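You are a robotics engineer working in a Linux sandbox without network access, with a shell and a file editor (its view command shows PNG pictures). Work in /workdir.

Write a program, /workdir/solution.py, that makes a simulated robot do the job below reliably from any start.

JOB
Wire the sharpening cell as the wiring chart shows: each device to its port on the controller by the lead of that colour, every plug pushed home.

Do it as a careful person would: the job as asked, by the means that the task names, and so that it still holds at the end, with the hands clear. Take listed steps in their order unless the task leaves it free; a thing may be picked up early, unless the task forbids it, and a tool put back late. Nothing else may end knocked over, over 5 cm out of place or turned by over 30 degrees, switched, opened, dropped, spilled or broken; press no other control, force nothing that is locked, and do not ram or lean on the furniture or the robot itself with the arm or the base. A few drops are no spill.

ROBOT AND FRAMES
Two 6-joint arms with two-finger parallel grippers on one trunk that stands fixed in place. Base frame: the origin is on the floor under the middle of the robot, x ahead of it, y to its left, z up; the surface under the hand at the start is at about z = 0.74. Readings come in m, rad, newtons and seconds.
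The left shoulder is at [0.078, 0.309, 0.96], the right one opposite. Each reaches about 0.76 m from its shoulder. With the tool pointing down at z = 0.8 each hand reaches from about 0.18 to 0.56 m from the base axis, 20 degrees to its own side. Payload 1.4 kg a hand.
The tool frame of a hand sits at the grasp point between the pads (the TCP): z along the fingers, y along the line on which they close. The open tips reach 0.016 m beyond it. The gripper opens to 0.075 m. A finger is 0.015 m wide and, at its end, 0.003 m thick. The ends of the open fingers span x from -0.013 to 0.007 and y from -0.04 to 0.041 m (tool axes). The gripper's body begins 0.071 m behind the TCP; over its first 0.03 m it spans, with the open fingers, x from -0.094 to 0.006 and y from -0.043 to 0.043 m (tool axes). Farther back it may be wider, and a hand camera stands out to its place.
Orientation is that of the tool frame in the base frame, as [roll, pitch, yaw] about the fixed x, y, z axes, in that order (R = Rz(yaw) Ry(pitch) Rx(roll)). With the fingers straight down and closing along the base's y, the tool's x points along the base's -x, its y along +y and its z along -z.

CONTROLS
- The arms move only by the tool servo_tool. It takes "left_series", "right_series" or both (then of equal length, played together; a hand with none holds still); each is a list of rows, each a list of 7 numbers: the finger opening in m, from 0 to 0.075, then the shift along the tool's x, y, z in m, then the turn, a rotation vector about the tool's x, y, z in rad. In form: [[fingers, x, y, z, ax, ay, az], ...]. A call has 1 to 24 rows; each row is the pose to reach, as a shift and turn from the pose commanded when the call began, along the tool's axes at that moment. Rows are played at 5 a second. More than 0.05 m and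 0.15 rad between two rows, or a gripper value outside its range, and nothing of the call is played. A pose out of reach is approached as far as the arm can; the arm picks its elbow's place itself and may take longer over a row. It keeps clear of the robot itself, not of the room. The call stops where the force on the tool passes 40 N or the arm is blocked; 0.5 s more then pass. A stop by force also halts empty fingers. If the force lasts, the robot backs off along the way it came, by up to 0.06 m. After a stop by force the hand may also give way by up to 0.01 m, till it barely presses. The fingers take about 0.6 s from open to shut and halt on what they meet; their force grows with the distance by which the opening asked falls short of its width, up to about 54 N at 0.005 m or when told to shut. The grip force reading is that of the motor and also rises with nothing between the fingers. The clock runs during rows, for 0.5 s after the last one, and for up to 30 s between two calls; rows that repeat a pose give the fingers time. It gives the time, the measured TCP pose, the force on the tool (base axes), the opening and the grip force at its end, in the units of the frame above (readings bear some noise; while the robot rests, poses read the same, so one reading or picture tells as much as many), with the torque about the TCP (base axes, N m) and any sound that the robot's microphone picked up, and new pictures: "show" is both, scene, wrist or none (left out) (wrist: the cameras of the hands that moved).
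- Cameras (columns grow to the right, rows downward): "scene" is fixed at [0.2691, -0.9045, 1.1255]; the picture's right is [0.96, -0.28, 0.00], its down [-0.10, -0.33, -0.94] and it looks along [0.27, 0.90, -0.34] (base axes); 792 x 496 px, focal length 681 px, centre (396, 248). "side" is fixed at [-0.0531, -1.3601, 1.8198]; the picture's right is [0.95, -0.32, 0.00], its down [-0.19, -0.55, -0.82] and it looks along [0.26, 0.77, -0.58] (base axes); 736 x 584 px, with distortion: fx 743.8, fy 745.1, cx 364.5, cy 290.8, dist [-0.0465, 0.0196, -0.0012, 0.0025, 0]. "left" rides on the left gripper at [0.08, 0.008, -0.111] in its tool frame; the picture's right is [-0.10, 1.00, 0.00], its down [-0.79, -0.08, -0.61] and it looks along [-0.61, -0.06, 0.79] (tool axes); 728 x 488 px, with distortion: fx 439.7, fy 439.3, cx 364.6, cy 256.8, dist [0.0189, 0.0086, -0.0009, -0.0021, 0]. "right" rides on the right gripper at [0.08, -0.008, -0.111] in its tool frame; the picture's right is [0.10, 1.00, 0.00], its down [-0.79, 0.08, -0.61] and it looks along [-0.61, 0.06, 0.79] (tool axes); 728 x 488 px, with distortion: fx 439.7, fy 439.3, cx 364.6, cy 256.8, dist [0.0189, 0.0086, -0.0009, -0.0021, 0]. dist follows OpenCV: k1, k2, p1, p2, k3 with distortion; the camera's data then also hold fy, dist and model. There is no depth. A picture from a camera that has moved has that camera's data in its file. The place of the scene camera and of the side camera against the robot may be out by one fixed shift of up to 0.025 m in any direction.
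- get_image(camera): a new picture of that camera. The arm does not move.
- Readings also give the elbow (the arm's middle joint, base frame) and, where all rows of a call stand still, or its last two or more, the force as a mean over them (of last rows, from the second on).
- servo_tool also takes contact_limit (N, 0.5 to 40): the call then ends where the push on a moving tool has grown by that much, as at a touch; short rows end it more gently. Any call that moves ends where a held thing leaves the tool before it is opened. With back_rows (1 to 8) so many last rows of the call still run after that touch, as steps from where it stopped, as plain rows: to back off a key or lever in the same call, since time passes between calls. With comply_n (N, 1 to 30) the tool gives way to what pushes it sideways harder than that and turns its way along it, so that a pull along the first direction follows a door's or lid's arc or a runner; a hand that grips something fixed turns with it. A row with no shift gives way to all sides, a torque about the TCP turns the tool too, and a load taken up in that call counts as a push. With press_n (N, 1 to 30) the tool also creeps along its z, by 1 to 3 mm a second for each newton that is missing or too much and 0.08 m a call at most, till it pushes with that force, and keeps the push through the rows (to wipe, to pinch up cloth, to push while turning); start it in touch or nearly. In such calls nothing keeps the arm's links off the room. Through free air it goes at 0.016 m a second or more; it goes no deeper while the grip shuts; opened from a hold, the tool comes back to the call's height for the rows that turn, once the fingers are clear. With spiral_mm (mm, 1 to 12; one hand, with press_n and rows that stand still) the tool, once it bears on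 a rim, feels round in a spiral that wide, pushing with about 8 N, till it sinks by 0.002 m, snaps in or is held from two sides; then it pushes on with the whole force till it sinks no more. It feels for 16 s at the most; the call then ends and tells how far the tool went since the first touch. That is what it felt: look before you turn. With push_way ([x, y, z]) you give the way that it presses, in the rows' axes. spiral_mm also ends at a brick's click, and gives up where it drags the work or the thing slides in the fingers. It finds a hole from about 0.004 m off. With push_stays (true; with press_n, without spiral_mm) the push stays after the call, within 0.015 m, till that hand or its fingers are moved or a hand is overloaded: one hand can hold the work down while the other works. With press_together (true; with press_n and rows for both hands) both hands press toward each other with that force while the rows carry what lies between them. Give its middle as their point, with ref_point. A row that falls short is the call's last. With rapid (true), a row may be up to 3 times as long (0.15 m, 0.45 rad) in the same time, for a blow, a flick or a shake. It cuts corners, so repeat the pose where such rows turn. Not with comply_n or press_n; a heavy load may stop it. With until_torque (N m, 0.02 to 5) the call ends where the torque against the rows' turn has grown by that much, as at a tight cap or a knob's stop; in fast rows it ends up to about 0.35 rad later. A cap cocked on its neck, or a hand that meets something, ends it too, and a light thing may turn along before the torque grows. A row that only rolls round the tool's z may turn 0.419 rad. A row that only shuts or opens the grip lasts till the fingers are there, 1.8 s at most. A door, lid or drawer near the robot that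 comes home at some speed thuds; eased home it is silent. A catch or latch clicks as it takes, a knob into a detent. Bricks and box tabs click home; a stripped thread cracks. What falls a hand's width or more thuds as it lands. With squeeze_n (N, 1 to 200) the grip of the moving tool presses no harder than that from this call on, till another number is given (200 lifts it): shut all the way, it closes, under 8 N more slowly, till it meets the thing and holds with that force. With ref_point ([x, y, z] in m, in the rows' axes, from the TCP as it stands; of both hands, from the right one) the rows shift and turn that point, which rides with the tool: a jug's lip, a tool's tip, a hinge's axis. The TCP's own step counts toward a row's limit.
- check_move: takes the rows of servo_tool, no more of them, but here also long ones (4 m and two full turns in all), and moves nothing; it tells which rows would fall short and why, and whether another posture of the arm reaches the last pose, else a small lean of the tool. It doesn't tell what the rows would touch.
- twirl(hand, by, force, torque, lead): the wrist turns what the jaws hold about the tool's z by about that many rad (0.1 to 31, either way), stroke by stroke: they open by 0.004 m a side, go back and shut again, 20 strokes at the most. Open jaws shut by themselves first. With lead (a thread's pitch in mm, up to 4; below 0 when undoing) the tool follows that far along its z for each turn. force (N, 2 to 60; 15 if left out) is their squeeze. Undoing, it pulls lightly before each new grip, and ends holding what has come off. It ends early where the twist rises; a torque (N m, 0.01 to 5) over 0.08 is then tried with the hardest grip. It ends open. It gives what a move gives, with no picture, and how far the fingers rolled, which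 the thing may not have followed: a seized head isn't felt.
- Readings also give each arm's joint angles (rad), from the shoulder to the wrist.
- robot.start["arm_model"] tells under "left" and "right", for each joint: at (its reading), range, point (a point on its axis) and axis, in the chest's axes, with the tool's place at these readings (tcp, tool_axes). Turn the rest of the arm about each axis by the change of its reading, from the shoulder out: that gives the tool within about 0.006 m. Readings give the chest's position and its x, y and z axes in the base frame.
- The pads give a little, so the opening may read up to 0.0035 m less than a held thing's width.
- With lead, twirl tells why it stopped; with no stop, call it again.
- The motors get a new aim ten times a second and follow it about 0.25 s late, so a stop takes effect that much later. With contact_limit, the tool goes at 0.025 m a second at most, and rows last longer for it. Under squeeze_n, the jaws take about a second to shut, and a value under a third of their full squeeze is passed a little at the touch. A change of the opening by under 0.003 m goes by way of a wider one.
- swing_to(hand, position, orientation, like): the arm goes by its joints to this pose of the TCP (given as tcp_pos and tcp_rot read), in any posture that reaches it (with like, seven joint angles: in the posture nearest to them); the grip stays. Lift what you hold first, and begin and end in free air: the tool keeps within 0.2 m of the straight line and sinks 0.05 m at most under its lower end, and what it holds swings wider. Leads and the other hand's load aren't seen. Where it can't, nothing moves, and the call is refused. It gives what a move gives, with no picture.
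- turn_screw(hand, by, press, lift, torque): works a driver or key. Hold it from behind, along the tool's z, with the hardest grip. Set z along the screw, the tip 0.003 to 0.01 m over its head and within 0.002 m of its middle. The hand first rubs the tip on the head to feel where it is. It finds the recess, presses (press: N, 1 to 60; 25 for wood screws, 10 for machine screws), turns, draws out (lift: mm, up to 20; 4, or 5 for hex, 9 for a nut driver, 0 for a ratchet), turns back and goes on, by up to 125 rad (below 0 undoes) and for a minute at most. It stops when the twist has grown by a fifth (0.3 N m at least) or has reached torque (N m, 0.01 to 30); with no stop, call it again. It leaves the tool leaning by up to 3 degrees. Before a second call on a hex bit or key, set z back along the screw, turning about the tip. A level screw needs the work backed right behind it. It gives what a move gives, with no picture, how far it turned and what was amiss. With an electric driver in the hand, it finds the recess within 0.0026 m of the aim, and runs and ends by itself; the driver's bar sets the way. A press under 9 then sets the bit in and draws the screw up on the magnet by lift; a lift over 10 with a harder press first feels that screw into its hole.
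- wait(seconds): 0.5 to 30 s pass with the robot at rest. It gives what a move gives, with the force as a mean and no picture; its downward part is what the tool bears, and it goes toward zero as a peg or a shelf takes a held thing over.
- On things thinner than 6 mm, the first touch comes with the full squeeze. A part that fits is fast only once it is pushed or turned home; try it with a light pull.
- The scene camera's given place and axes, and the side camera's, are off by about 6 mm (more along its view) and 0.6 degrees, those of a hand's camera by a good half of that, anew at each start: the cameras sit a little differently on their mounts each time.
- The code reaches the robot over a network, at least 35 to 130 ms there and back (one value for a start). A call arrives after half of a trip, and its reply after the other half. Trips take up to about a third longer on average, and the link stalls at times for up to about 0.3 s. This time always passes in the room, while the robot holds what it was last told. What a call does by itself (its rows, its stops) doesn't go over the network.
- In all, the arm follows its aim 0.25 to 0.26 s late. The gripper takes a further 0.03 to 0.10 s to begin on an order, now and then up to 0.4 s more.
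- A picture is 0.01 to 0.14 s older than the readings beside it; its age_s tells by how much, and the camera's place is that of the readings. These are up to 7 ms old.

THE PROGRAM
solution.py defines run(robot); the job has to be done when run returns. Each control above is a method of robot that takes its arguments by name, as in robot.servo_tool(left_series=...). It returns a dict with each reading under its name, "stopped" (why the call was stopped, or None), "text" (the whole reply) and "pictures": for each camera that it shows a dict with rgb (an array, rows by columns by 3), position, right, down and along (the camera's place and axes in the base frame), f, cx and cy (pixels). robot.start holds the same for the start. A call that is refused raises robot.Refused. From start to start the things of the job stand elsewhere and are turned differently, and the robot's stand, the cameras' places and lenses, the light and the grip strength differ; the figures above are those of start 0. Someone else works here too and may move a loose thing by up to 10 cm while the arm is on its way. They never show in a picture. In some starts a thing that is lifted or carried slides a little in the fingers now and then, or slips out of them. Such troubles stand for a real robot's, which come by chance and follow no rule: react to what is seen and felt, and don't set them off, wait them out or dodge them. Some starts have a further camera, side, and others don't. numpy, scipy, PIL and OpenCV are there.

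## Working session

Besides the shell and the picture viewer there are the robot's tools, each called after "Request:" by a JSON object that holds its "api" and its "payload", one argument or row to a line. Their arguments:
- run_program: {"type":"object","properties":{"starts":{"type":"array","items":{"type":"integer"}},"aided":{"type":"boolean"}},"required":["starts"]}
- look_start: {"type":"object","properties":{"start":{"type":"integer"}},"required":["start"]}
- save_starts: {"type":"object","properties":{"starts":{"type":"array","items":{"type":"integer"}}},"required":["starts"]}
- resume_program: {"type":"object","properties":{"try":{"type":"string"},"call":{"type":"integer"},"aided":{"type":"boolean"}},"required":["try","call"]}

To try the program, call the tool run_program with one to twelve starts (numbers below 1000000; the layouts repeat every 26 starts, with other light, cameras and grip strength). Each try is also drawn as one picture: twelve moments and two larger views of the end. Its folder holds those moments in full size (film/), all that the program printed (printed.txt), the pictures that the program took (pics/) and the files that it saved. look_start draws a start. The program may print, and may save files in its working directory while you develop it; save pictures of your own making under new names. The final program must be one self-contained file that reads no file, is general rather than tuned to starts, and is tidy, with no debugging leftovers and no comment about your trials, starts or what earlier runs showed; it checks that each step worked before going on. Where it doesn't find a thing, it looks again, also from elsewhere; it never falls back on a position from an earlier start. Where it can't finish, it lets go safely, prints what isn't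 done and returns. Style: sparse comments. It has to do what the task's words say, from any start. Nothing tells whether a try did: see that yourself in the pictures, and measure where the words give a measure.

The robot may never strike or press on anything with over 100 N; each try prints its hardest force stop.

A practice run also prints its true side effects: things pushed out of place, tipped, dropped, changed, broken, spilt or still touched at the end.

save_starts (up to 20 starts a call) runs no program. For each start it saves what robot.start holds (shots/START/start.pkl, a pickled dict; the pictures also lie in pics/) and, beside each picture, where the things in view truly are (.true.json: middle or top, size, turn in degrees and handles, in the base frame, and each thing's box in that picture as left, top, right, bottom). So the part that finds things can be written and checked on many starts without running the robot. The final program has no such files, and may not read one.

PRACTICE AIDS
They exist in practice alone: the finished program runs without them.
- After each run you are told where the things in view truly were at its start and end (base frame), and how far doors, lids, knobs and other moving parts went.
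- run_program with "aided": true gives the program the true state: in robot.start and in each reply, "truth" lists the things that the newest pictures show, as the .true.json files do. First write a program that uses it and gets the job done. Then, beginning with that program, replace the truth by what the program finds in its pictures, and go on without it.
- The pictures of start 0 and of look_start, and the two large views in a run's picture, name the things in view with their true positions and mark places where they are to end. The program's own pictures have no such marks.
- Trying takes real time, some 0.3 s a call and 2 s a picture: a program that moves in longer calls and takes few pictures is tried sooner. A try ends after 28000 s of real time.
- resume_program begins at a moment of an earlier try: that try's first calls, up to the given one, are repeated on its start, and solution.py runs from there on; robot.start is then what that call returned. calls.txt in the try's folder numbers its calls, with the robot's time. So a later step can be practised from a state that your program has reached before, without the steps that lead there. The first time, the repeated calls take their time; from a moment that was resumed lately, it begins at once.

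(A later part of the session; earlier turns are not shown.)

```bash
cd /workdir && cat src/h_hands.py
```

```text
def between_pads(H, colour, gap):
    """The pose that a plug takes between shut pads, given how far apart they stay."""
    phi, s = grip_of(H)
    R = turns(-EY, phi) @ H[:3, :3]
    before = np.arctan2(R[1, 0], R[0, 0])
    psi = (np.round(before / (5 * DEG)) + np.arange(-12, 13)) * 5 * DEG
    grips = held(phi, psi, 0.0)
    width = width_in(colour, grips)
    miss = np.abs(width - PAD_GIVE - gap) + (width > width_in(colour, H) + 0.002)
    best = ((miss / 0.0005) ** 2 + ((psi - before) / 0.45) ** 2 + 1.5 * (np.abs(np.sin(2 * psi)) > 0.1)).argmin()
    if miss[best] > 0.0016:
        raise Setback('the %s plug is not between the fingers' % colour)
    R = grips[best, :3, :3]
    return frame(R, apply(H, s * EZ) * [1, 0, 1] - s * R[:, 2])


def shut(arm, colour, H):
    arm.grip(0.0, 4)
    say('shut', arm.hand, gripinfo(H), arm.gap, arm.reply['stopped'])  #D
    arm.plug = between_pads(H, colour, arm.gap)


def in_hand(arm, colour, depth=0.0006, tipping=0.005):
    """Looks how the plug sits in the fingers; depth and tipping tell how little is known of that."""
    expected = between_pads(arm.plug, colour, arm.gap)
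    view = arm.look()
    ray = expected[:3, 3] - view.mount[:3, 3]
    B = frame(turns(EY, np.arctan2(ray[0], ray[2])), np.zeros(3))

    def fit(slid, tipped, depth, tipping):
        H = frame(turns(EY, tipped), PAD) @ shifted(expected, slid * expected[:3, 2] - PAD)
        H, agree, disagree = fit_plug([view], colour, inv(B) @ H, [0.004, 0.0006, depth, 0.008, tipping, 0.008],
                                      [inv(B) @ view.mount])
        return (agree - disagree) / (agree + disagree + 0.05) - 0.4 * abs(tipped), B @ H

    score, H = fit(0, 0, depth, tipping)
    if score < 0.6 or norm((H - expected)[::2, 3]) > 0.0012 + 1.5 * depth:
        say('in hand: slid?', score, gripinfo(H))  #D
        moves = [(slid, 0) for slid in (0, -0.005, 0.005, -0.01, 0.01)] + [(0, k * 0.2) for k in (-3, -2, -1, 1, 2, 3)]
        score, H = max((fit(*move, 0.002, max(tipping, 0.025)) for move in moves), key=lambda option: option[0])
    say('in hand', arm.hand, gripinfo(arm.plug), '->', gripinfo(H), score, arm.gap, truthof(view, view.tool @ H, colour))  #D
    view.fitted = inv(view.mount) @ H  #D
    dump('hand', [view], colour)  #D
    if score < 0.25:
        raise Setback('the %s plug is not seen in the fingers' % colour)
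    arm.plug = H
    return view


def park(arm):
    T = frame(attitude(0, 25 * DEG), [0.3, 0.36 * arm.side, 1.04])
    if apart(arm.T, T)[0] > 0.03:
        arm.travel(T)


def pick(arm, colour, plug, front):
    """Takes a loose plug by its front or its rear and lifts it."""
    def aim():
        cost, T, opening = picking(arm, plug, colour, front)
        if not np.isfinite(cost):
            raise Awkward('the %s plug is out of reach' % colour)
        say('aim', cost, gripinfo(inv(T) @ plug.pose), 'skew', np.arcsin(T[:3, 1] @ plug.pose[:3, 2]) / DEG, 'tilt', np.arcsin(T[2, 1]) / DEG, 'q2', arm.postures(T)[2])  #D
        arm.opening = opening
        return T, unit(EZ - T[2, 1] * T[:3, 1])

    park(arm.other)
    T, up = aim()
    try:
        arm.travel(T, short_by=0.055 * up)
        view = arm.look()
        plug = find_again(view, plug, colour, arm.room)
        dump('hover', view, colour, [inv(view.T) @ plug.pose] if plug else [])  #D
        if plug is None:
            raise Setback('the %s plug is no longer where it was' % colour)
        T, up = aim()
        if apart(arm.T, T)[1] > 0.6:
            arm.travel(T, short_by=0.055 * up)
        arm.move(shifted(T, 0.018 * up), 0.015, 0.002)
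        view = arm.look()
        P, agree, disagree = fit_plug([view], colour, plug.pose, [0.004, 0.004, 0.0006, 0.03, 0.03, 0.15])
        dump('low', view, colour)  #D
        say('low', (P - plug.pose)[:3, 3] * 1e3, agree, disagree, truthof(view, P, colour))  #D
        if agree - 0.6 * disagree < 0.35:
            raise Setback('the %s plug is no longer where it was' % colour)
        T = P @ inv(plug.pose) @ T
        arm.move(shifted(T, 0.01 * up), 0.006, 0.0015)
        arm.move(T, 0.004)
        arm.settle(T, (0.0018, 0.0018, 0.0012), tries=2)
        say('touch', (arm.T - T)[:3, 3] * 1e3)  #D
        if apart(arm.T, T)[0] > 0.006:
            raise Awkward('the fingers do not get down to the %s plug' % colour)
        shut(arm, colour, inv(arm.T) @ P)
    finally:
        arm.room.tried.append(T)
    arm.withdraw(0, 0.04, 0.015)
    in_hand(arm, colour, 0.0015, 0.06)


def taking(giver, colour, socket):
    """The grips by which the other hand may take a held plug, their costs, and the plug's poses when home."""
    taker = giver.other
    rear, rear_costs = rear_grips(colour)
    if grip_of(giver.plug)[1] > 0:
        grips, (costs, homes) = rear, insertion(taker, socket, colour, rear)
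        costs = costs + rear_costs
    else:
        (grips, costs), homes = front_grips(colour), None
        later = insertion(giver, socket, colour, rear)[0] + rear_costs
        good = later < later.min() + 1.5
        costs = costs + [np.min(crowding(taker, G, giver, rear[good], colour) + later[good], initial=np.inf) for G in grips]
    return grips, costs + crowding(giver, giver.plug, taker, grips, colour), homes


def take(giver, colour, P, G):
    """Brings a held plug to the pose P, where the other hand shuts on it with the grip G."""
    taker = giver.other
    giver.travel(P @ inv(giver.plug), 0.025)
    seen = in_hand(giver, colour)
    if crowding(giver, giver.plug, taker, G[None], colour)[0] > 7.5:
        raise Setback('the %s plug has shifted in the fingers' % colour)
    P = giver.T @ giver.plug
    taker.opening = width_in(colour, G) + SPREAD + 0.012
    taker.travel(backed(P @ inv(G), 0.05))
    for back in (0.03, 0.012):
        taker.move(backed(P @ inv(G), back), 0.012, 0.002)
        view = taker.look()
        before = P  #D
        P = aligned(view, colour, P, 0.008 + 0.3 * back)
        camera = shifted(giver.T @ seen.mount, P[:3, 3] - (giver.T @ giver.plug)[:3, 3])
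        Q, agree, disagree = fit_plug([view, seen], colour, P, [0.003] * 3 + [0.05] * 3, [view.T, camera])
        say('take', (inv(taker.T) @ Q - inv(taker.T) @ before)[:3, 3] * 1e3, np.degrees(apart(P, Q)[1]), agree, disagree, truthof(view, Q, colour))  #D
        dump('take', [view], colour)  #D
        if disagree > 0.45 * agree:
            raise Setback('the other hand does not make out the %s plug' % colour)
        P = Q
        taker.opening = width_in(colour, G) + SPREAD
    before = giver.T @ giver.plug
    taker.move(P @ inv(G), 0.005, 0.001)
    P = giver.T @ giver.plug @ inv(before) @ P
    say('at', (inv(taker.T) @ P - G)[:3, 3] * 1e3, 'giver moved', apart(giver.T @ giver.plug, before)[0] * 1e3)  #D
    if apart(taker.T @ G, P)[0] > 0.0035:
        raise Setback('the hands did not meet to pass the %s plug' % colour)
    shut(taker, colour, inv(taker.T) @ P)


def hand_over(giver, colour, socket, spot, anchor):
    """Passes a plug to the other hand, which takes it by the free end."""
    taker, shun = giver.other, []
    while taker.plug is None:
        cost, P, G = meeting(giver, taker, *taking(giver, colour, socket), spot, anchor, shun)
        if not np.isfinite(cost) or len(shun) == 3:
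            raise Setback('the hands cannot pass the %s plug' % colour)
        say('meet', giver.hand, cost, P[:3, 3], P[:3, 2], gripinfo(G), 'q2', giver.postures(P @ inv(giver.plug))[2], taker.postures(P @ inv(G))[2])  #D
        try:
            take(giver, colour, P, G)
        except Setback:
            say('RETAKE', sys.exc_info()[1])  #D
            shun.append(P)
            if apart(taker.T, giver.T)[0] < 0.1:
                taker.grip(taker.gap + SPREAD if taker.opening == 0 else taker.opening, 3)
                taker.withdraw(0.05)
            park(taker)
            in_hand(giver, colour)
    giver.grip(giver.gap + SPREAD, 3)
    giver.plug = None
    giver.withdraw(0.03, pace=0.01)
    giver.withdraw(0.035, pace=0.02)
    park(giver)
    in_hand(taker, colour, 0.0025, 0.02)


def pin_at(arm, colour, R, place):
    """The tool's pose that puts the held plug's tip at a place, with the plug turned as R."""
    return frame(R, place - R @ pin_tip(colour)) @ inv(arm.plug)


def opening_of(socket, view, cal, level):
    """Where a picture shows a socket's opening, by the marks around it if it is hidden."""
    places = apply(cal.row, MARKS)
    marks = view.marks()
    pairs = match_marks(marks, places, 0.005)
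    uv = view.project(cal.socket(socket))
    if len(pairs):
        weight = 1 / (np.linalg.norm(places[pairs[:, 0]] - cal.socket(socket), axis=1) + 0.015) ** 2
        uv = uv + np.average(marks[pairs[:, 1], :2] - view.project(places[pairs[:, 0]]), 0, weight)
    say('hole', list(SOCKETS).index(socket) in pairs[:, 0], len(pairs), uv - view.project(cal.socket(socket)))  #D
    return view.on_level(uv, level)


def lower(arm, colour, R, place, within):
    """Lets the pin down on a place until it rests there, within so much, or is well below it."""
    tip, stalls = apply(arm.plug, pin_tip(colour)), 0
    T = pin_at(arm, colour, R, place + 0.004 * EZ)
    arm.move(T, 0.004)
    arm.settle(T, (within, within, 0.002), tip, 4)
    lowest, grit = apply(arm.T, tip)[2], arm.grit.copy()
    trace = [(apply(arm.T, tip) - place) * 1e3]  #D
    for _ in range(16):
        arm.settle(pin_at(arm, colour, R, np.r_[place[:2], lowest - 0.0022 - 0.001 * min(stalls, 2)]), 0.0008, tip, 1)
        at = apply(arm.T, tip)
        stalls, lowest = (stalls + 1, lowest) if at[2] > lowest - 0.0006 else (0, at[2])
        # What stops the pin is not the joints' friction.
        arm.grit = grit.copy()
        trace.append((at - place) * 1e3)  #D
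        if stalls >= 3 and norm((at - place)[:2]) < within or stalls == 7 or lowest < place[2] - 0.006:
            break
    say('lower', *['%.1f,%.1f,%.1f' % tuple(t) for t in trace], truthof(None, arm.T @ arm.plug, colour))  #D


def push_home(arm, colour, level):
    """Presses the held plug down, harder step by step; returns whether it went home."""
    tip = apply(arm.plug, pin_tip(colour))
    sunk = level - apply(arm.T, tip)[2]
    trace = []  #D
    for force in (4, 8, 11, 14, 17, 20, 24):
        if arm.snapped or force > 14 and sunk < 0.0015 and level - apply(arm.T, tip)[2] < 0.006:
            break
        arm.press(force, tip)
        trace.append('%d:%.1f' % (force, (apply(arm.T, tip)[2] - level) * 1e3))  #D
    if arm.snapped:
        arm.press(10, tip)
    arm.relax()
    say('push', *trace, 'relaxed', (apply(arm.T, tip)[2] - level) * 1e3, arm.snapped, truthof(None, arm.T @ arm.plug, colour))  #D
    return arm.snapped or level - apply(arm.T, tip)[2] > PLUGS[colour][1] - 0.001


def insert(arm, colour, socket):
    """One go at a socket with the held plug; returns whether it is home."""
    cal = arm.cal
    (cost,), (home,) = insertion(arm, socket, colour, arm.plug[None])
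    say('insert', colour, socket, arm.hand, cost, 'q2', arm.postures(home @ inv(arm.plug))[2])  #D
    if not np.isfinite(cost):
        raise Setback('the %s plug is held badly for its socket' % colour)
    R = home[:3, :3]
    arm.room.tried.append(home @ inv(arm.plug))
    arm.travel(pin_at(arm, colour, R, cal.socket(socket) + 0.018 * EZ), 0.025)
    view = in_hand(arm, colour)
    cal.learn(view)
    hole = opening_of(socket, view, cal, TOP)
    away = unit((hole - view.T[:3, 3]) * [1, 1, 0])
    # With the pin's tip resting beside the opening, one picture tells how far apart they are.
    lower(arm, colour, R, hole + away * (0.009 + PLUGS[colour][2]), 0.002)
    view = in_hand(arm, colour)
    level = np.clip(apply(arm.T @ arm.plug, pin_tip(colour))[2], TOP - 0.008, TOP + 0.008)
    hole = opening_of(socket, view, cal, level)
    dump('socket', view, colour, marks=[hole])  #D
    for nudge in (0, -0.0018, 0.0018):
        arm.withdraw(0, level + 0.006 - apply(arm.T @ arm.plug, pin_tip(colour))[2])
        arm.snapped = False
        lower(arm, colour, R, hole + nudge * away, 0.0008)
        if push_home(arm, colour, level):
            return True
    arm.withdraw(0, 0.025)
    return False


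def let_go(arm):
    arm.grip(arm.gap + RELEASE + PAD_GIVE, 3)
    arm.plug = None
    arm.withdraw(0.02, 0.015, 0.01)
    arm.follow(arm.column(arm.q, 0.95), 0.02)


def lay_down(arm, colour, places, costs):
    """Lays the held plug on the table at one of some places."""
    k, yaw, lean = grid(np.arange(len(places)), np.arange(-90, 91, 15) * DEG, np.arange(-15, 46, 10) * DEG)
    T = frame(attitude(yaw, lean), places[k])
    P = T @ arm.plug
    low = np.minimum(apply(P, np.array([pin_tip(colour), -0.02 * EZ]))[..., 2].min(1) - 0.005, T[:, 2, 3] - 0.016)
    T = shifted(T, np.outer(TABLE + 0.002 - low, EZ))
    cost = (costs[k] + strain(arm, T, 0.03)[0] + 3 * P[:, 2, 2] ** 2 + 0.5 * P[:, 0, 2]
            + 100 * np.maximum(arm.span(T) - 0.22, 0))
    T = T[cost.argmin()]
    say('lay down', T[:3, 3], cost.min())  #D
    arm.travel(T, 0.02, 0.02 * EZ)
    arm.move(T, 0.006)
    let_go(arm)


def tow(arm, T, plug, places, costs):
    """Takes a cable between the fingers at the pose T and carries its plug to one of some places."""
    park(arm.other)
    arm.opening = TOWING
    arm.room.tried.append(T)
    arm.travel(T, 0.025, 0.025 * EZ)
    arm.move(shifted(T, 0.015 * EZ), 0.01, 0.002)
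    arm.move(T, 0.005)
    arm.settle(T, (0.002, 0.002, 0.001), tries=2)
    arm.grip(0.0, 4)
    say('tow', arm.hand, T[:3, 3], (arm.T - T)[:3, 3] * 1e3, 'gap', arm.gap)  #D
    hanging = min(norm(T[:3, 3] - plug), 0.15)
    k, share = grid(np.arange(len(places)), (1.0, 0.75, 0.5))
    shifts = (places[k] - plug) * [1, 1, 0] * share[:, None]
    goals = shifted(T, shifts + (TABLE + 0.02 + 0.1 * hanging - T[2, 3]) * EZ)
    cost = costs[k] + strain(arm, goals, TOWING)[0] + 4 * (1 - share) + 8 * short(np.linalg.norm(shifts, axis=1), 0.08)
    if arm.room.anchor is not None:
        slack = min(0.32 - 1.2 * hanging, 0.22)
        cost += 60 * np.maximum(np.linalg.norm(goals[:, :3, 3] - arm.room.anchor, axis=1) - slack, 0)
    say('tow to', goals[cost.argmin(), :3, 3], cost.min())  #D
    if np.isfinite(cost.min()):
        arm.travel(goals[cost.argmin()], 0.02, level=TOP + 0.05 + 0.5 * hanging)
    arm.grip(TOWING, 3)
    arm.withdraw(0.03, 0.02)
```

```bash
cd /workdir && cat src/i_job.py src/d_room.py
```

```text
WIRING = {'green': ('2', 'lamp'), 'yellow': ('3', 'sensor'), 'blue': ('CAM', 'camera'), 'red': ('MOTOR', 'relay')}
# For the right or left hand: places from which to look for the controller, then poses in the row's frame.
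FIRST_LOOKS = [(0.33, 0.05), (0.38, 0.0), (0.29, 0.0), (0.36, 0.14), (0.42, 0.08), (0.33, -0.08)]
LATER_LOOKS = [(0.02, 0.0, 0.9, -25, 25, 0), (-0.03, -0.04, 0.93, -30, 10, -20), (0.0, 0.05, 0.88, 10, 15, 15),
               (0.0, 0.14, 0.95, -60, 0, 0), (0.0, 0.28, 0.95, 0, 10, 0)]
AROUND = np.array([[1, 0, 0], [0, 1, 0], [-1, 0, 0], [0, -1, 0]])
# Where to look for a lost plug, from the middle between its lead's sockets.
SEARCH = np.array([[0.17, 0, 0], [0.2, 0.17, 0], [0.2, -0.17, 0], [0, 0.08, 0], [0, -0.08, 0], [0.05, 0.3, 0],
                   [0.05, -0.3, 0]]) + (TABLE - TOP) * EZ


def distinct(places):
    kept = []
    for place in places:
        if all(norm(place - other) > 0.04 for other in kept):
            kept.append(place)
    return kept


class Job:
    def __init__(self, robot):
        start, hands = robot.start, ('left', 'right')
        chains = {hand: Chain(start['arm_model'][hand], np.round(start['chest position'], 3)) for hand in hands}
        views = {hand: View(start['pictures'][hand]) for hand in hands}
        self.cal = Calibration(chains, {hand: inv(chain.fk(chain.q0)) @ views[hand].T for hand, chain in chains.items()})
        for hand, view in views.items():
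            self.cal.learn_tips(hand, view)
        self.room = Room(self.cal)
        self.arms = [Arm(robot, hand, chain, self.room) for hand, chain in chains.items()]
        self.arms[0].other, self.arms[1].other = self.arms[::-1]
        self.seen = {colour: [] for colour in PLUGS}

    def study(self, arm, T):
        """Calibrates an arm on a picture from a pose; returns how many marks it showed."""
        arm.travel(T)
        view = arm.look()
        self.cal.learn_tips(arm.hand, view)
        return self.cal.learn(view)

    def survey(self):
        """Finds the row of boxes and calibrates both arms on it."""
        for arm in self.arms:
            park(arm)
        for arm in self.arms[::-1]:
            R = attitude(-20 * DEG * arm.side, 10 * DEG)
            if not any(self.study(arm, frame(R, [x, y * arm.side, 0.97])) for x, y in FIRST_LOOKS):
                raise Setback('the controller was not found')
            for x, y, z, yaw, lean, side in LATER_LOOKS:
                ahead, aside = grid((0, 0.03, -0.03), (0, 0.04, 0.08, 0.12, 0.16))
                places = np.c_[x + ahead, (y + aside) * arm.side, z + 0 * aside]
                poses = frame(attitude(arm.side * yaw * DEG, lean * DEG, arm.side * side * DEG), apply(self.cal.row, places))
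                q = arm.postures(poses)
                cost = effort(arm, q) + 20 * np.hypot(ahead, aside)
                cost[arm.clearance(np.nan_to_num(q)) < 0.015] = np.inf
                if np.isfinite(cost.min()):
                    self.study(arm, poses[cost.argmin()])
            park(arm)
        say('survey', self.cal.place, list(self.cal.tips), len(self.cal.sights))  #D

    def look_at(self, targets, distance, earlier=(), slant=0.0):
        """Looks at some places with the hand that sees them best, from another side than earlier pictures did."""
        centre = np.mean(targets, axis=0)
        earlier = [view for view in earlier if view.inside(view.project(centre), 20)]
        shun = [unit(centre - view.T[:3, 3]) for view in earlier]
        options = []
        for arm in self.arms:
            cost, T = viewpoint(arm, np.array(targets), distance, shun, slant)
            options.append((cost + sum(view.hand != arm.hand for view in earlier[-1:]) + apart(arm.T, T)[0], arm, T))
        cost, arm, T = cheapest(options)
        if not np.isfinite(cost):
            return None
        park(arm.other)
        arm.opening = 0.0
        arm.travel(T)
        return arm.look()

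    def order(self):
        """Looks over the table; returns the leads' colours, those that lie on others first."""
        above = set()
        for side in (-1, 1):
            targets = [apply(self.cal.row, [x, side * y, TABLE]) for x in (0.14, 0.23, 0.32) for y in (0, 0.17, 0.34)]
            view = self.look_at(targets, 0.4)
            if view is not None:
                dump('over', view, 'red', [])  #D
                above |= overlaps(view, self.room)
                for colour, places in self.seen.items():
                    places += [view.on_level(uv, TABLE + 0.006) for uv in blobs(view, colour, self.room)]
        order, left = [], list(WIRING)
        while left:
            order.append(min(left, key=lambda colour: sum((other, colour) in above for other in left)))
            left.remove(order[-1])
        say('order', order, above, {c: len(distinct(p)) for c, p in self.seen.items()})  #D
        return order

    def open_sockets(self, colour):
        return [name for name in WIRING[colour] if name not in self.room.plugged]

    def middle(self, colour):
        return np.mean([self.cal.socket(name) for name in WIRING[colour]], axis=0)

    def find(self, colour):
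        """A lead's loose plugs."""
        count = len(self.open_sockets(colour))
        search = list(self.middle(colour) + SEARCH)
        targets = distinct(self.seen[colour])[:count] or [search.pop(0)]
        views, plugs, hints, chased = [], [], [], []
        for k in range(12):
            spread = 0.025 if hints or count == 2 else 0.07
            view = self.look_at([place + spread * way for place in targets for way in AROUND], 0.27, views)
            if view is not None:
                views.append(view)
                hints = find_plugs(views, colour, self.room, plugs)
                dump('find', view, colour, [inv(view.T) @ plug.pose for plug in plugs])  #D
                say('find', colour, k, view.hand, [fmt(plug.pose[:3, 3]) for plug in plugs], len(hints), truths(colour))  #D
            if len(plugs) >= count or plugs and k >= 2:
                break
            chased += targets
            hints = [place for place in hints if sum(norm(place - other) < 0.04 for other in chased) < 3]
            targets = distinct(hints + (targets if hints and k == 0 else []))[:count - len(plugs)]
            if not targets and view is not None:
                targets = [place for place in cable_end(view, colour, self.room, self.middle(colour))
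                           if all(norm(place - other) > 0.06 for other in chased)]
            if not targets and not search:
                break
            targets = targets or [search.pop(0)]
        self.seen[colour] = [plug.pose[:3, 3] for plug in plugs]
        if not plugs:
            raise Awkward('no loose %s plug is in sight' % colour)
        return plugs

    def plan(self, colour, plugs, limit):
        """Which plug goes to which socket, which arm picks it up, and whether by its front."""
        sockets, (grips, costs) = self.open_sockets(colour), rear_grips(colour)
        fits = {(arm, name): min((insertion(arm, name, colour, grips)[0] + costs).min(), 15)
                for arm in self.arms for name in sockets}
        options = []
        for plug, arm, front in product(plugs, self.arms, (True, False)):
            cost = picking(arm, plug, colour, front)[0]
            # The port comes first: nothing tall stands by it that the cable could wind round.
            options += [(cost + fits[arm.other if front else arm, name] + 6 * (name != WIRING[colour][0])
                         + 6 * abs(plug.pose[1, 3] - self.cal.socket(name)[1]), plug, name, arm, front)
                        for name in sockets if cost < limit]
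            say('  option', plug.pose[:3, 3], arm.hand, front, cost, [round(fits[arm.other if front else arm, name], 1) for name in sockets])  #D
        if not options:
            raise Awkward('the %s plug lies badly for the hands' % colour)
        cost, plug, socket, arm, front = cheapest(options)  #D
        say('plan', colour, socket, cost, plug.pose[:3, 3], plug.pose[:3, 2], arm.hand, 'front' if front else 'rear')  #D
        return cheapest(options)[1:]

    def connect(self, colour, limit):
        """Puts one loose plug of a lead in one of its sockets, unless picking it up costs more than a limit."""
        room = self.room
        ends = [self.cal.socket(name) + 0.06 * EZ for name in WIRING[colour] if name in room.plugged]
        room.anchor, room.bow = ends[0] if ends else None, None
        plugs = self.find(colour)
        plug, socket, arm, front = self.plan(colour, plugs, limit)
        others = [other.pose for other in plugs if other is not plug]
        anchor = (ends + [apply(P, TAIL) for P in others + [plug.pose]])[0]
        spot = np.r_[(plug.pose[:2, 3] + self.cal.socket(socket)[:2]) / 2, 0.91]
        pick(arm, colour, plug, front)
        # A cable keeps its curve, so the plug's roll decides where the lead's other end comes to lie.
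        outward = unit(EX + 0.7 * unit((anchor - self.cal.socket(socket)) * [1, 1, 0]))
        if others:
            room.bow = unit((others[0] - plug.pose)[:3, 3] @ (arm.T @ arm.plug)[:3, :3] * [1, 1, 0]), outward
        for _ in range(3):
            if insertion(arm, socket, colour, arm.plug[None])[0][0] < 12:
                break
            hand_over(arm, colour, socket, spot, anchor)
            arm = arm.other
        job_save(self, colour=colour, socket=socket, hand=arm.hand)  #D
        if not any(insert(arm, colour, socket) for _ in range(3)):
            raise Setback('the %s plug did not go into %s' % (colour, socket))
        axes = (arm.T @ arm.plug)[:3, :3]
        room.plugged[socket] = Seat(colour, np.arctan2(-axes[0, 1], axes[1, 1]))
        room.tried.clear()
        self.seen[colour] = [] if ends else [self.cal.socket(socket) + 0.17 * outward + (TABLE - TOP) * EZ]
        say('DONE', colour, socket, '' if room.bow is None else axes @ room.bow[0])  #D
        let_go(arm)

    def places_for(self, colour, others=()):
        seen = [place for other, places in self.seen.items() if other != colour for place in places]
        return free_places(self.middle(colour), seen + list(others))

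    def shift(self, colour):
        """Moves a lead's loose plug out into the open by its cable."""
        centre = (self.seen[colour] + [self.middle(colour) + SEARCH[0] / 2])[0]
        views = []
        for slant in (0, 30 * DEG, 30 * DEG, 30 * DEG):
            views += filter(None, [self.look_at(centre + 0.08 * AROUND, 0.3, views, slant)])
            dump('tow', views[-1], colour, [])  #D
        points = {other: lead_points(views, other, self.room, centre) for other in PLUGS}
        cable, others = points.pop(colour), np.vstack(list(points.values()))
        if len(cable) < 20:
            raise Setback('the %s cable is not in sight' % colour)
        plug = centre if self.seen[colour] else max(cable, key=lambda point: norm(point - self.middle(colour)))
        cost, T, arm = cheapest([(*towing(arm, cable, others, plug), arm) for arm in self.arms])
        say('shift', colour, plug, len(cable), len(others), cost)  #D
        if cost > 30:
            raise Setback('the %s cable is out of reach' % colour)
        tow(arm, T, plug, *self.places_for(colour, others))
        self.seen[colour] = [plug + (arm.T - T)[:3, 3] * [1, 1, 0]]

    def recover(self, colour):
        """Lays down what a hand still holds and takes both hands away."""
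        holder = next((arm for arm in self.arms if arm.plug is not None and arm.gap > 0.0015), None)
        for arm in sorted(self.arms, key=lambda arm: arm is holder):
            for attempt in range(4):
                try:
                    if arm is holder and arm.plug is not None and attempt < 3:
                        lay_down(arm, colour, *self.places_for(colour))
                        self.seen[colour].insert(0, np.r_[arm.T[:2, 3], TABLE])
                    elif arm.T[2, 3] < 1.0:
                        arm.plug = None
                        arm.grip(max(arm.opening, arm.gap + RELEASE), 3)
                        arm.withdraw(0.02, 0.02)
                    park(arm)
                    break
                except TROUBLE:
                    say('in recover:', sys.exc_info()[1])  #D
                    arm.withdraw(0.015, 0.025)
            arm.plug = None

    def inspect(self):
        """Looks at the seated plugs, and counts those as loose that are not seen upright in their sockets."""
        for group in (('camera', 'sensor'), ('CAM', '1', '2', '3', '4', 'MOTOR'), ('lamp', 'relay')):
            doubted, views = [name for name in group if name in self.room.plugged], []
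            while doubted and len(views) < 3:
                view = self.look_at([self.cal.socket(name) + 0.015 * EZ for name in doubted], 0.24, views, 40 * DEG)
                if view is None:
                    break
                views.append(view)
                self.cal.learn(view)
                doubted = [name for name in doubted if not stands(view, name, self.room)]
                dump('check', view, 'red', [])  #D
            for name in doubted:
                say('NOT SEATED', name)  #D
                self.seen[self.room.plugged.pop(name).colour].insert(0, self.cal.socket(name))

    def lay(self, colour):
        """Connects both ends of a lead, trying again after setbacks."""
        setbacks, shifts, awkward = 0, 0, False
        while self.open_sockets(colour) and setbacks < 7:
            try:
                job_save(self, colour=colour)  #D
                if awkward:
                    shifts, awkward = shifts + 1, False
                    self.shift(colour)
                self.connect(colour, 8 + 4 * shifts)
                setbacks = shifts = 0
            except TROUBLE as setback:
                say('SETBACK', colour, setback, '' if isinstance(setback, Setback) else 'CRASH ' + traceback.format_exc()[-900:].replace('\n', '|'))  #D
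                setbacks += 1
                awkward = isinstance(setback, Awkward) or setbacks % 3 == 0
                self.recover(colour)
                if CALLS[0] > 1500: return  #D

    def wire(self):
        order = self.order()
        for _ in range(4):
            for colour in order:
                self.lay(colour)
            self.inspect()
            if not any(self.open_sockets(colour) for colour in order):
                break
            if CALLS[0] > 1300: break  #D


def run(robot):
    robot = Spy(robot)  #D
    job = Job(robot)
    job.survey()
    job.wire()
    for arm in job.arms:
        park(arm)
    print('plugged:', sorted(job.room.plugged))
    say('END', TIMES)  #D
PAD = np.array([0.001, 0, 0.0095])
PAD_GIVE = 0.0011
CRUISE = 0.915
# Blocks that stand on the table, in the row's frame: x from, x to, y from, y to, top.
FIXTURES = np.array([[-0.032, 0.048, -0.13, 0.13, TOP]]
                    + [[-0.035, 0.085, y - 0.0425, y + 0.0425, TOP] for y in (0.32, 0.2, -0.2, -0.32)]
                    + [[0.04, 0.076, -0.218, -0.182, 0.868], [0.035, 0.08, -0.35, -0.29, 0.795],
                       [0.05, 0.07, 0.175, 0.225, 0.815], [0.046, 0.085, 0.304, 0.336, 0.853],
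                       [0.031, 0.05, 0.309, 0.331, 0.836], [-1.0, 1.0, 0.62, 1.0, 2.0]])
STAND = np.array([-1.0, 0.168, -0.43, 0.43, 0.853])
CHART = np.array([0.335, -0.235, 0.21])
CHART_FACE = unit([-0.30, 0, 0.155])


def held(phi, psi, s):
    """A plug's pose in the tool: tipped by phi from the fingers' way, rolled by psi, gripped s ahead of its middle."""
    R = turns(EY, phi) @ turns(EZ, psi)
    return frame(R, PAD - np.asarray(s)[..., None] * R[..., :3, 2])


def grip_of(H):
    """The tipping angle of a held plug, and where along it the pads lie."""
    return float(np.arctan2(H[0, 2], H[2, 2])), float((PAD - H[:3, 3]) @ H[:3, 2])


def finger_balls(opening, depths):
    balls = []
    for depth in depths:
        r = (0.003 + 0.25 * depth) / 2
        flat, sloped = 0.006 - r, -0.003 - 0.75 * depth + 1.25 * r
        for x in np.linspace(flat, sloped, 3 if depth < 0.03 else 4):
            balls += [[x, way * (opening / 2 + r), 0.016 - depth, r] for way in (-1, 1)]
    return balls


@lru_cache(256)
def hand_balls(side, opening, fine=False):
    """Spheres (x, y, z, radius) that stand for a hand, in its tool frame."""
    depths = ((0.0018, 0.0045, 0.008, 0.012, 0.017, 0.023, 0.031, 0.041, 0.053, 0.067, 0.08) if fine
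              else (0.0018, 0.011, 0.025, 0.045, 0.07))
    body = [[x, y, -0.086, 0.019] for x in (-0.078, -0.044, -0.01) for y in (-0.03, 0, 0.03)]
    return np.array(finger_balls(opening, depths) + body + [
        [-0.044, 0, -0.125, 0.037], [-0.044, 0, -0.166, 0.05], [0.005, 0, -0.135, 0.016], [0.042, 0, -0.125, 0.014],
        [0.08, 0.008 * side, -0.111, 0.021]])


def hand_lumps(side):
    return np.array([[-0.005, 0, -0.005, 0.022], [-0.025, 0, -0.04, 0.038], [-0.044, 0, -0.09, 0.066],
                     [-0.044, 0, -0.166, 0.052], [0.03, 0, -0.128, 0.025], [0.08, 0.008 * side, -0.111, 0.023]])


def placed(T, balls):
    centres = apply(T, balls[:, :3])
    return np.concatenate([centres, np.broadcast_to(balls[:, 3:], centres.shape[:-1] + (1,))], -1)


def gaps(a, b):
    """Distances between all spheres of two sets."""
    square = ((a[..., :3] ** 2).sum(-1)[..., None] + (b[..., :3] ** 2).sum(-1)[..., None, :]
              - 2 * a[..., :3] @ np.swapaxes(b[..., :3], -1, -2))
    return np.sqrt(np.maximum(square, 0)) - a[..., 3:] - b[..., None, :, 3]


Seat = namedtuple('Seat', 'colour yaw')


class Room:
    """What the hands must keep clear of."""

    def __init__(self, cal):
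        self.cal = cal
        self.plugged, self.tried = {}, []
        # Of the lead in hand: its seated end, and in the plug's and the room's axes the way that its cable should curve.
        self.anchor = self.bow = None

    def blocks(self, plugs=True):
        if self.cal.place is None:
            return np.array([STAND, [0.2, 1.0, -1.0, 1.0, 0.87]])
        plugs = [[-0.009, 0.009, SOCKETS[name] - 0.009, SOCKETS[name] + 0.009, TOP + 0.045]
                 for name in self.plugged if plugs]
        return np.vstack([np.vstack([FIXTURES] + plugs) + np.r_[np.repeat(self.cal.place, 2), 0], STAND])

    def clearance(self, balls):
        """How far each sphere is from the things on the table, the stand and the wall."""
        x, y, z, r = np.moveaxis(balls, -1, 0)
        nearest = np.full(x.shape, 1.0)
        for x0, x1, y0, y1, top in self.blocks():
            dx, dy, dz = np.maximum(x0 - x, x - x1), np.maximum(y0 - y, y - y1), z - top
            outside = np.sqrt(np.maximum(dx, 0) ** 2 + np.maximum(dy, 0) ** 2 + np.maximum(dz, 0) ** 2)
            nearest = np.minimum(nearest, outside + np.minimum(np.maximum(np.maximum(dx, dy), dz), 0))
        if self.cal.place is not None:
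            x, y = x - self.cal.place[0], y - self.cal.place[1]
            face = (x - CHART[0]) * CHART_FACE[0] + (z - TABLE) * CHART_FACE[2]
            nearest = np.minimum(nearest, np.maximum(np.maximum(face, z - 1.05), np.maximum(CHART[1] - y, y - CHART[2])))
        return nearest - r

    def level(self, place):
        """The height of what lies under a place."""
        x0, x1, y0, y1, top = self.blocks().T
        under = (x0 < place[0]) & (place[0] < x1) & (y0 < place[1]) & (place[1] < y1) & (top <= TOP)
        return TOP if under.any() else TABLE
```

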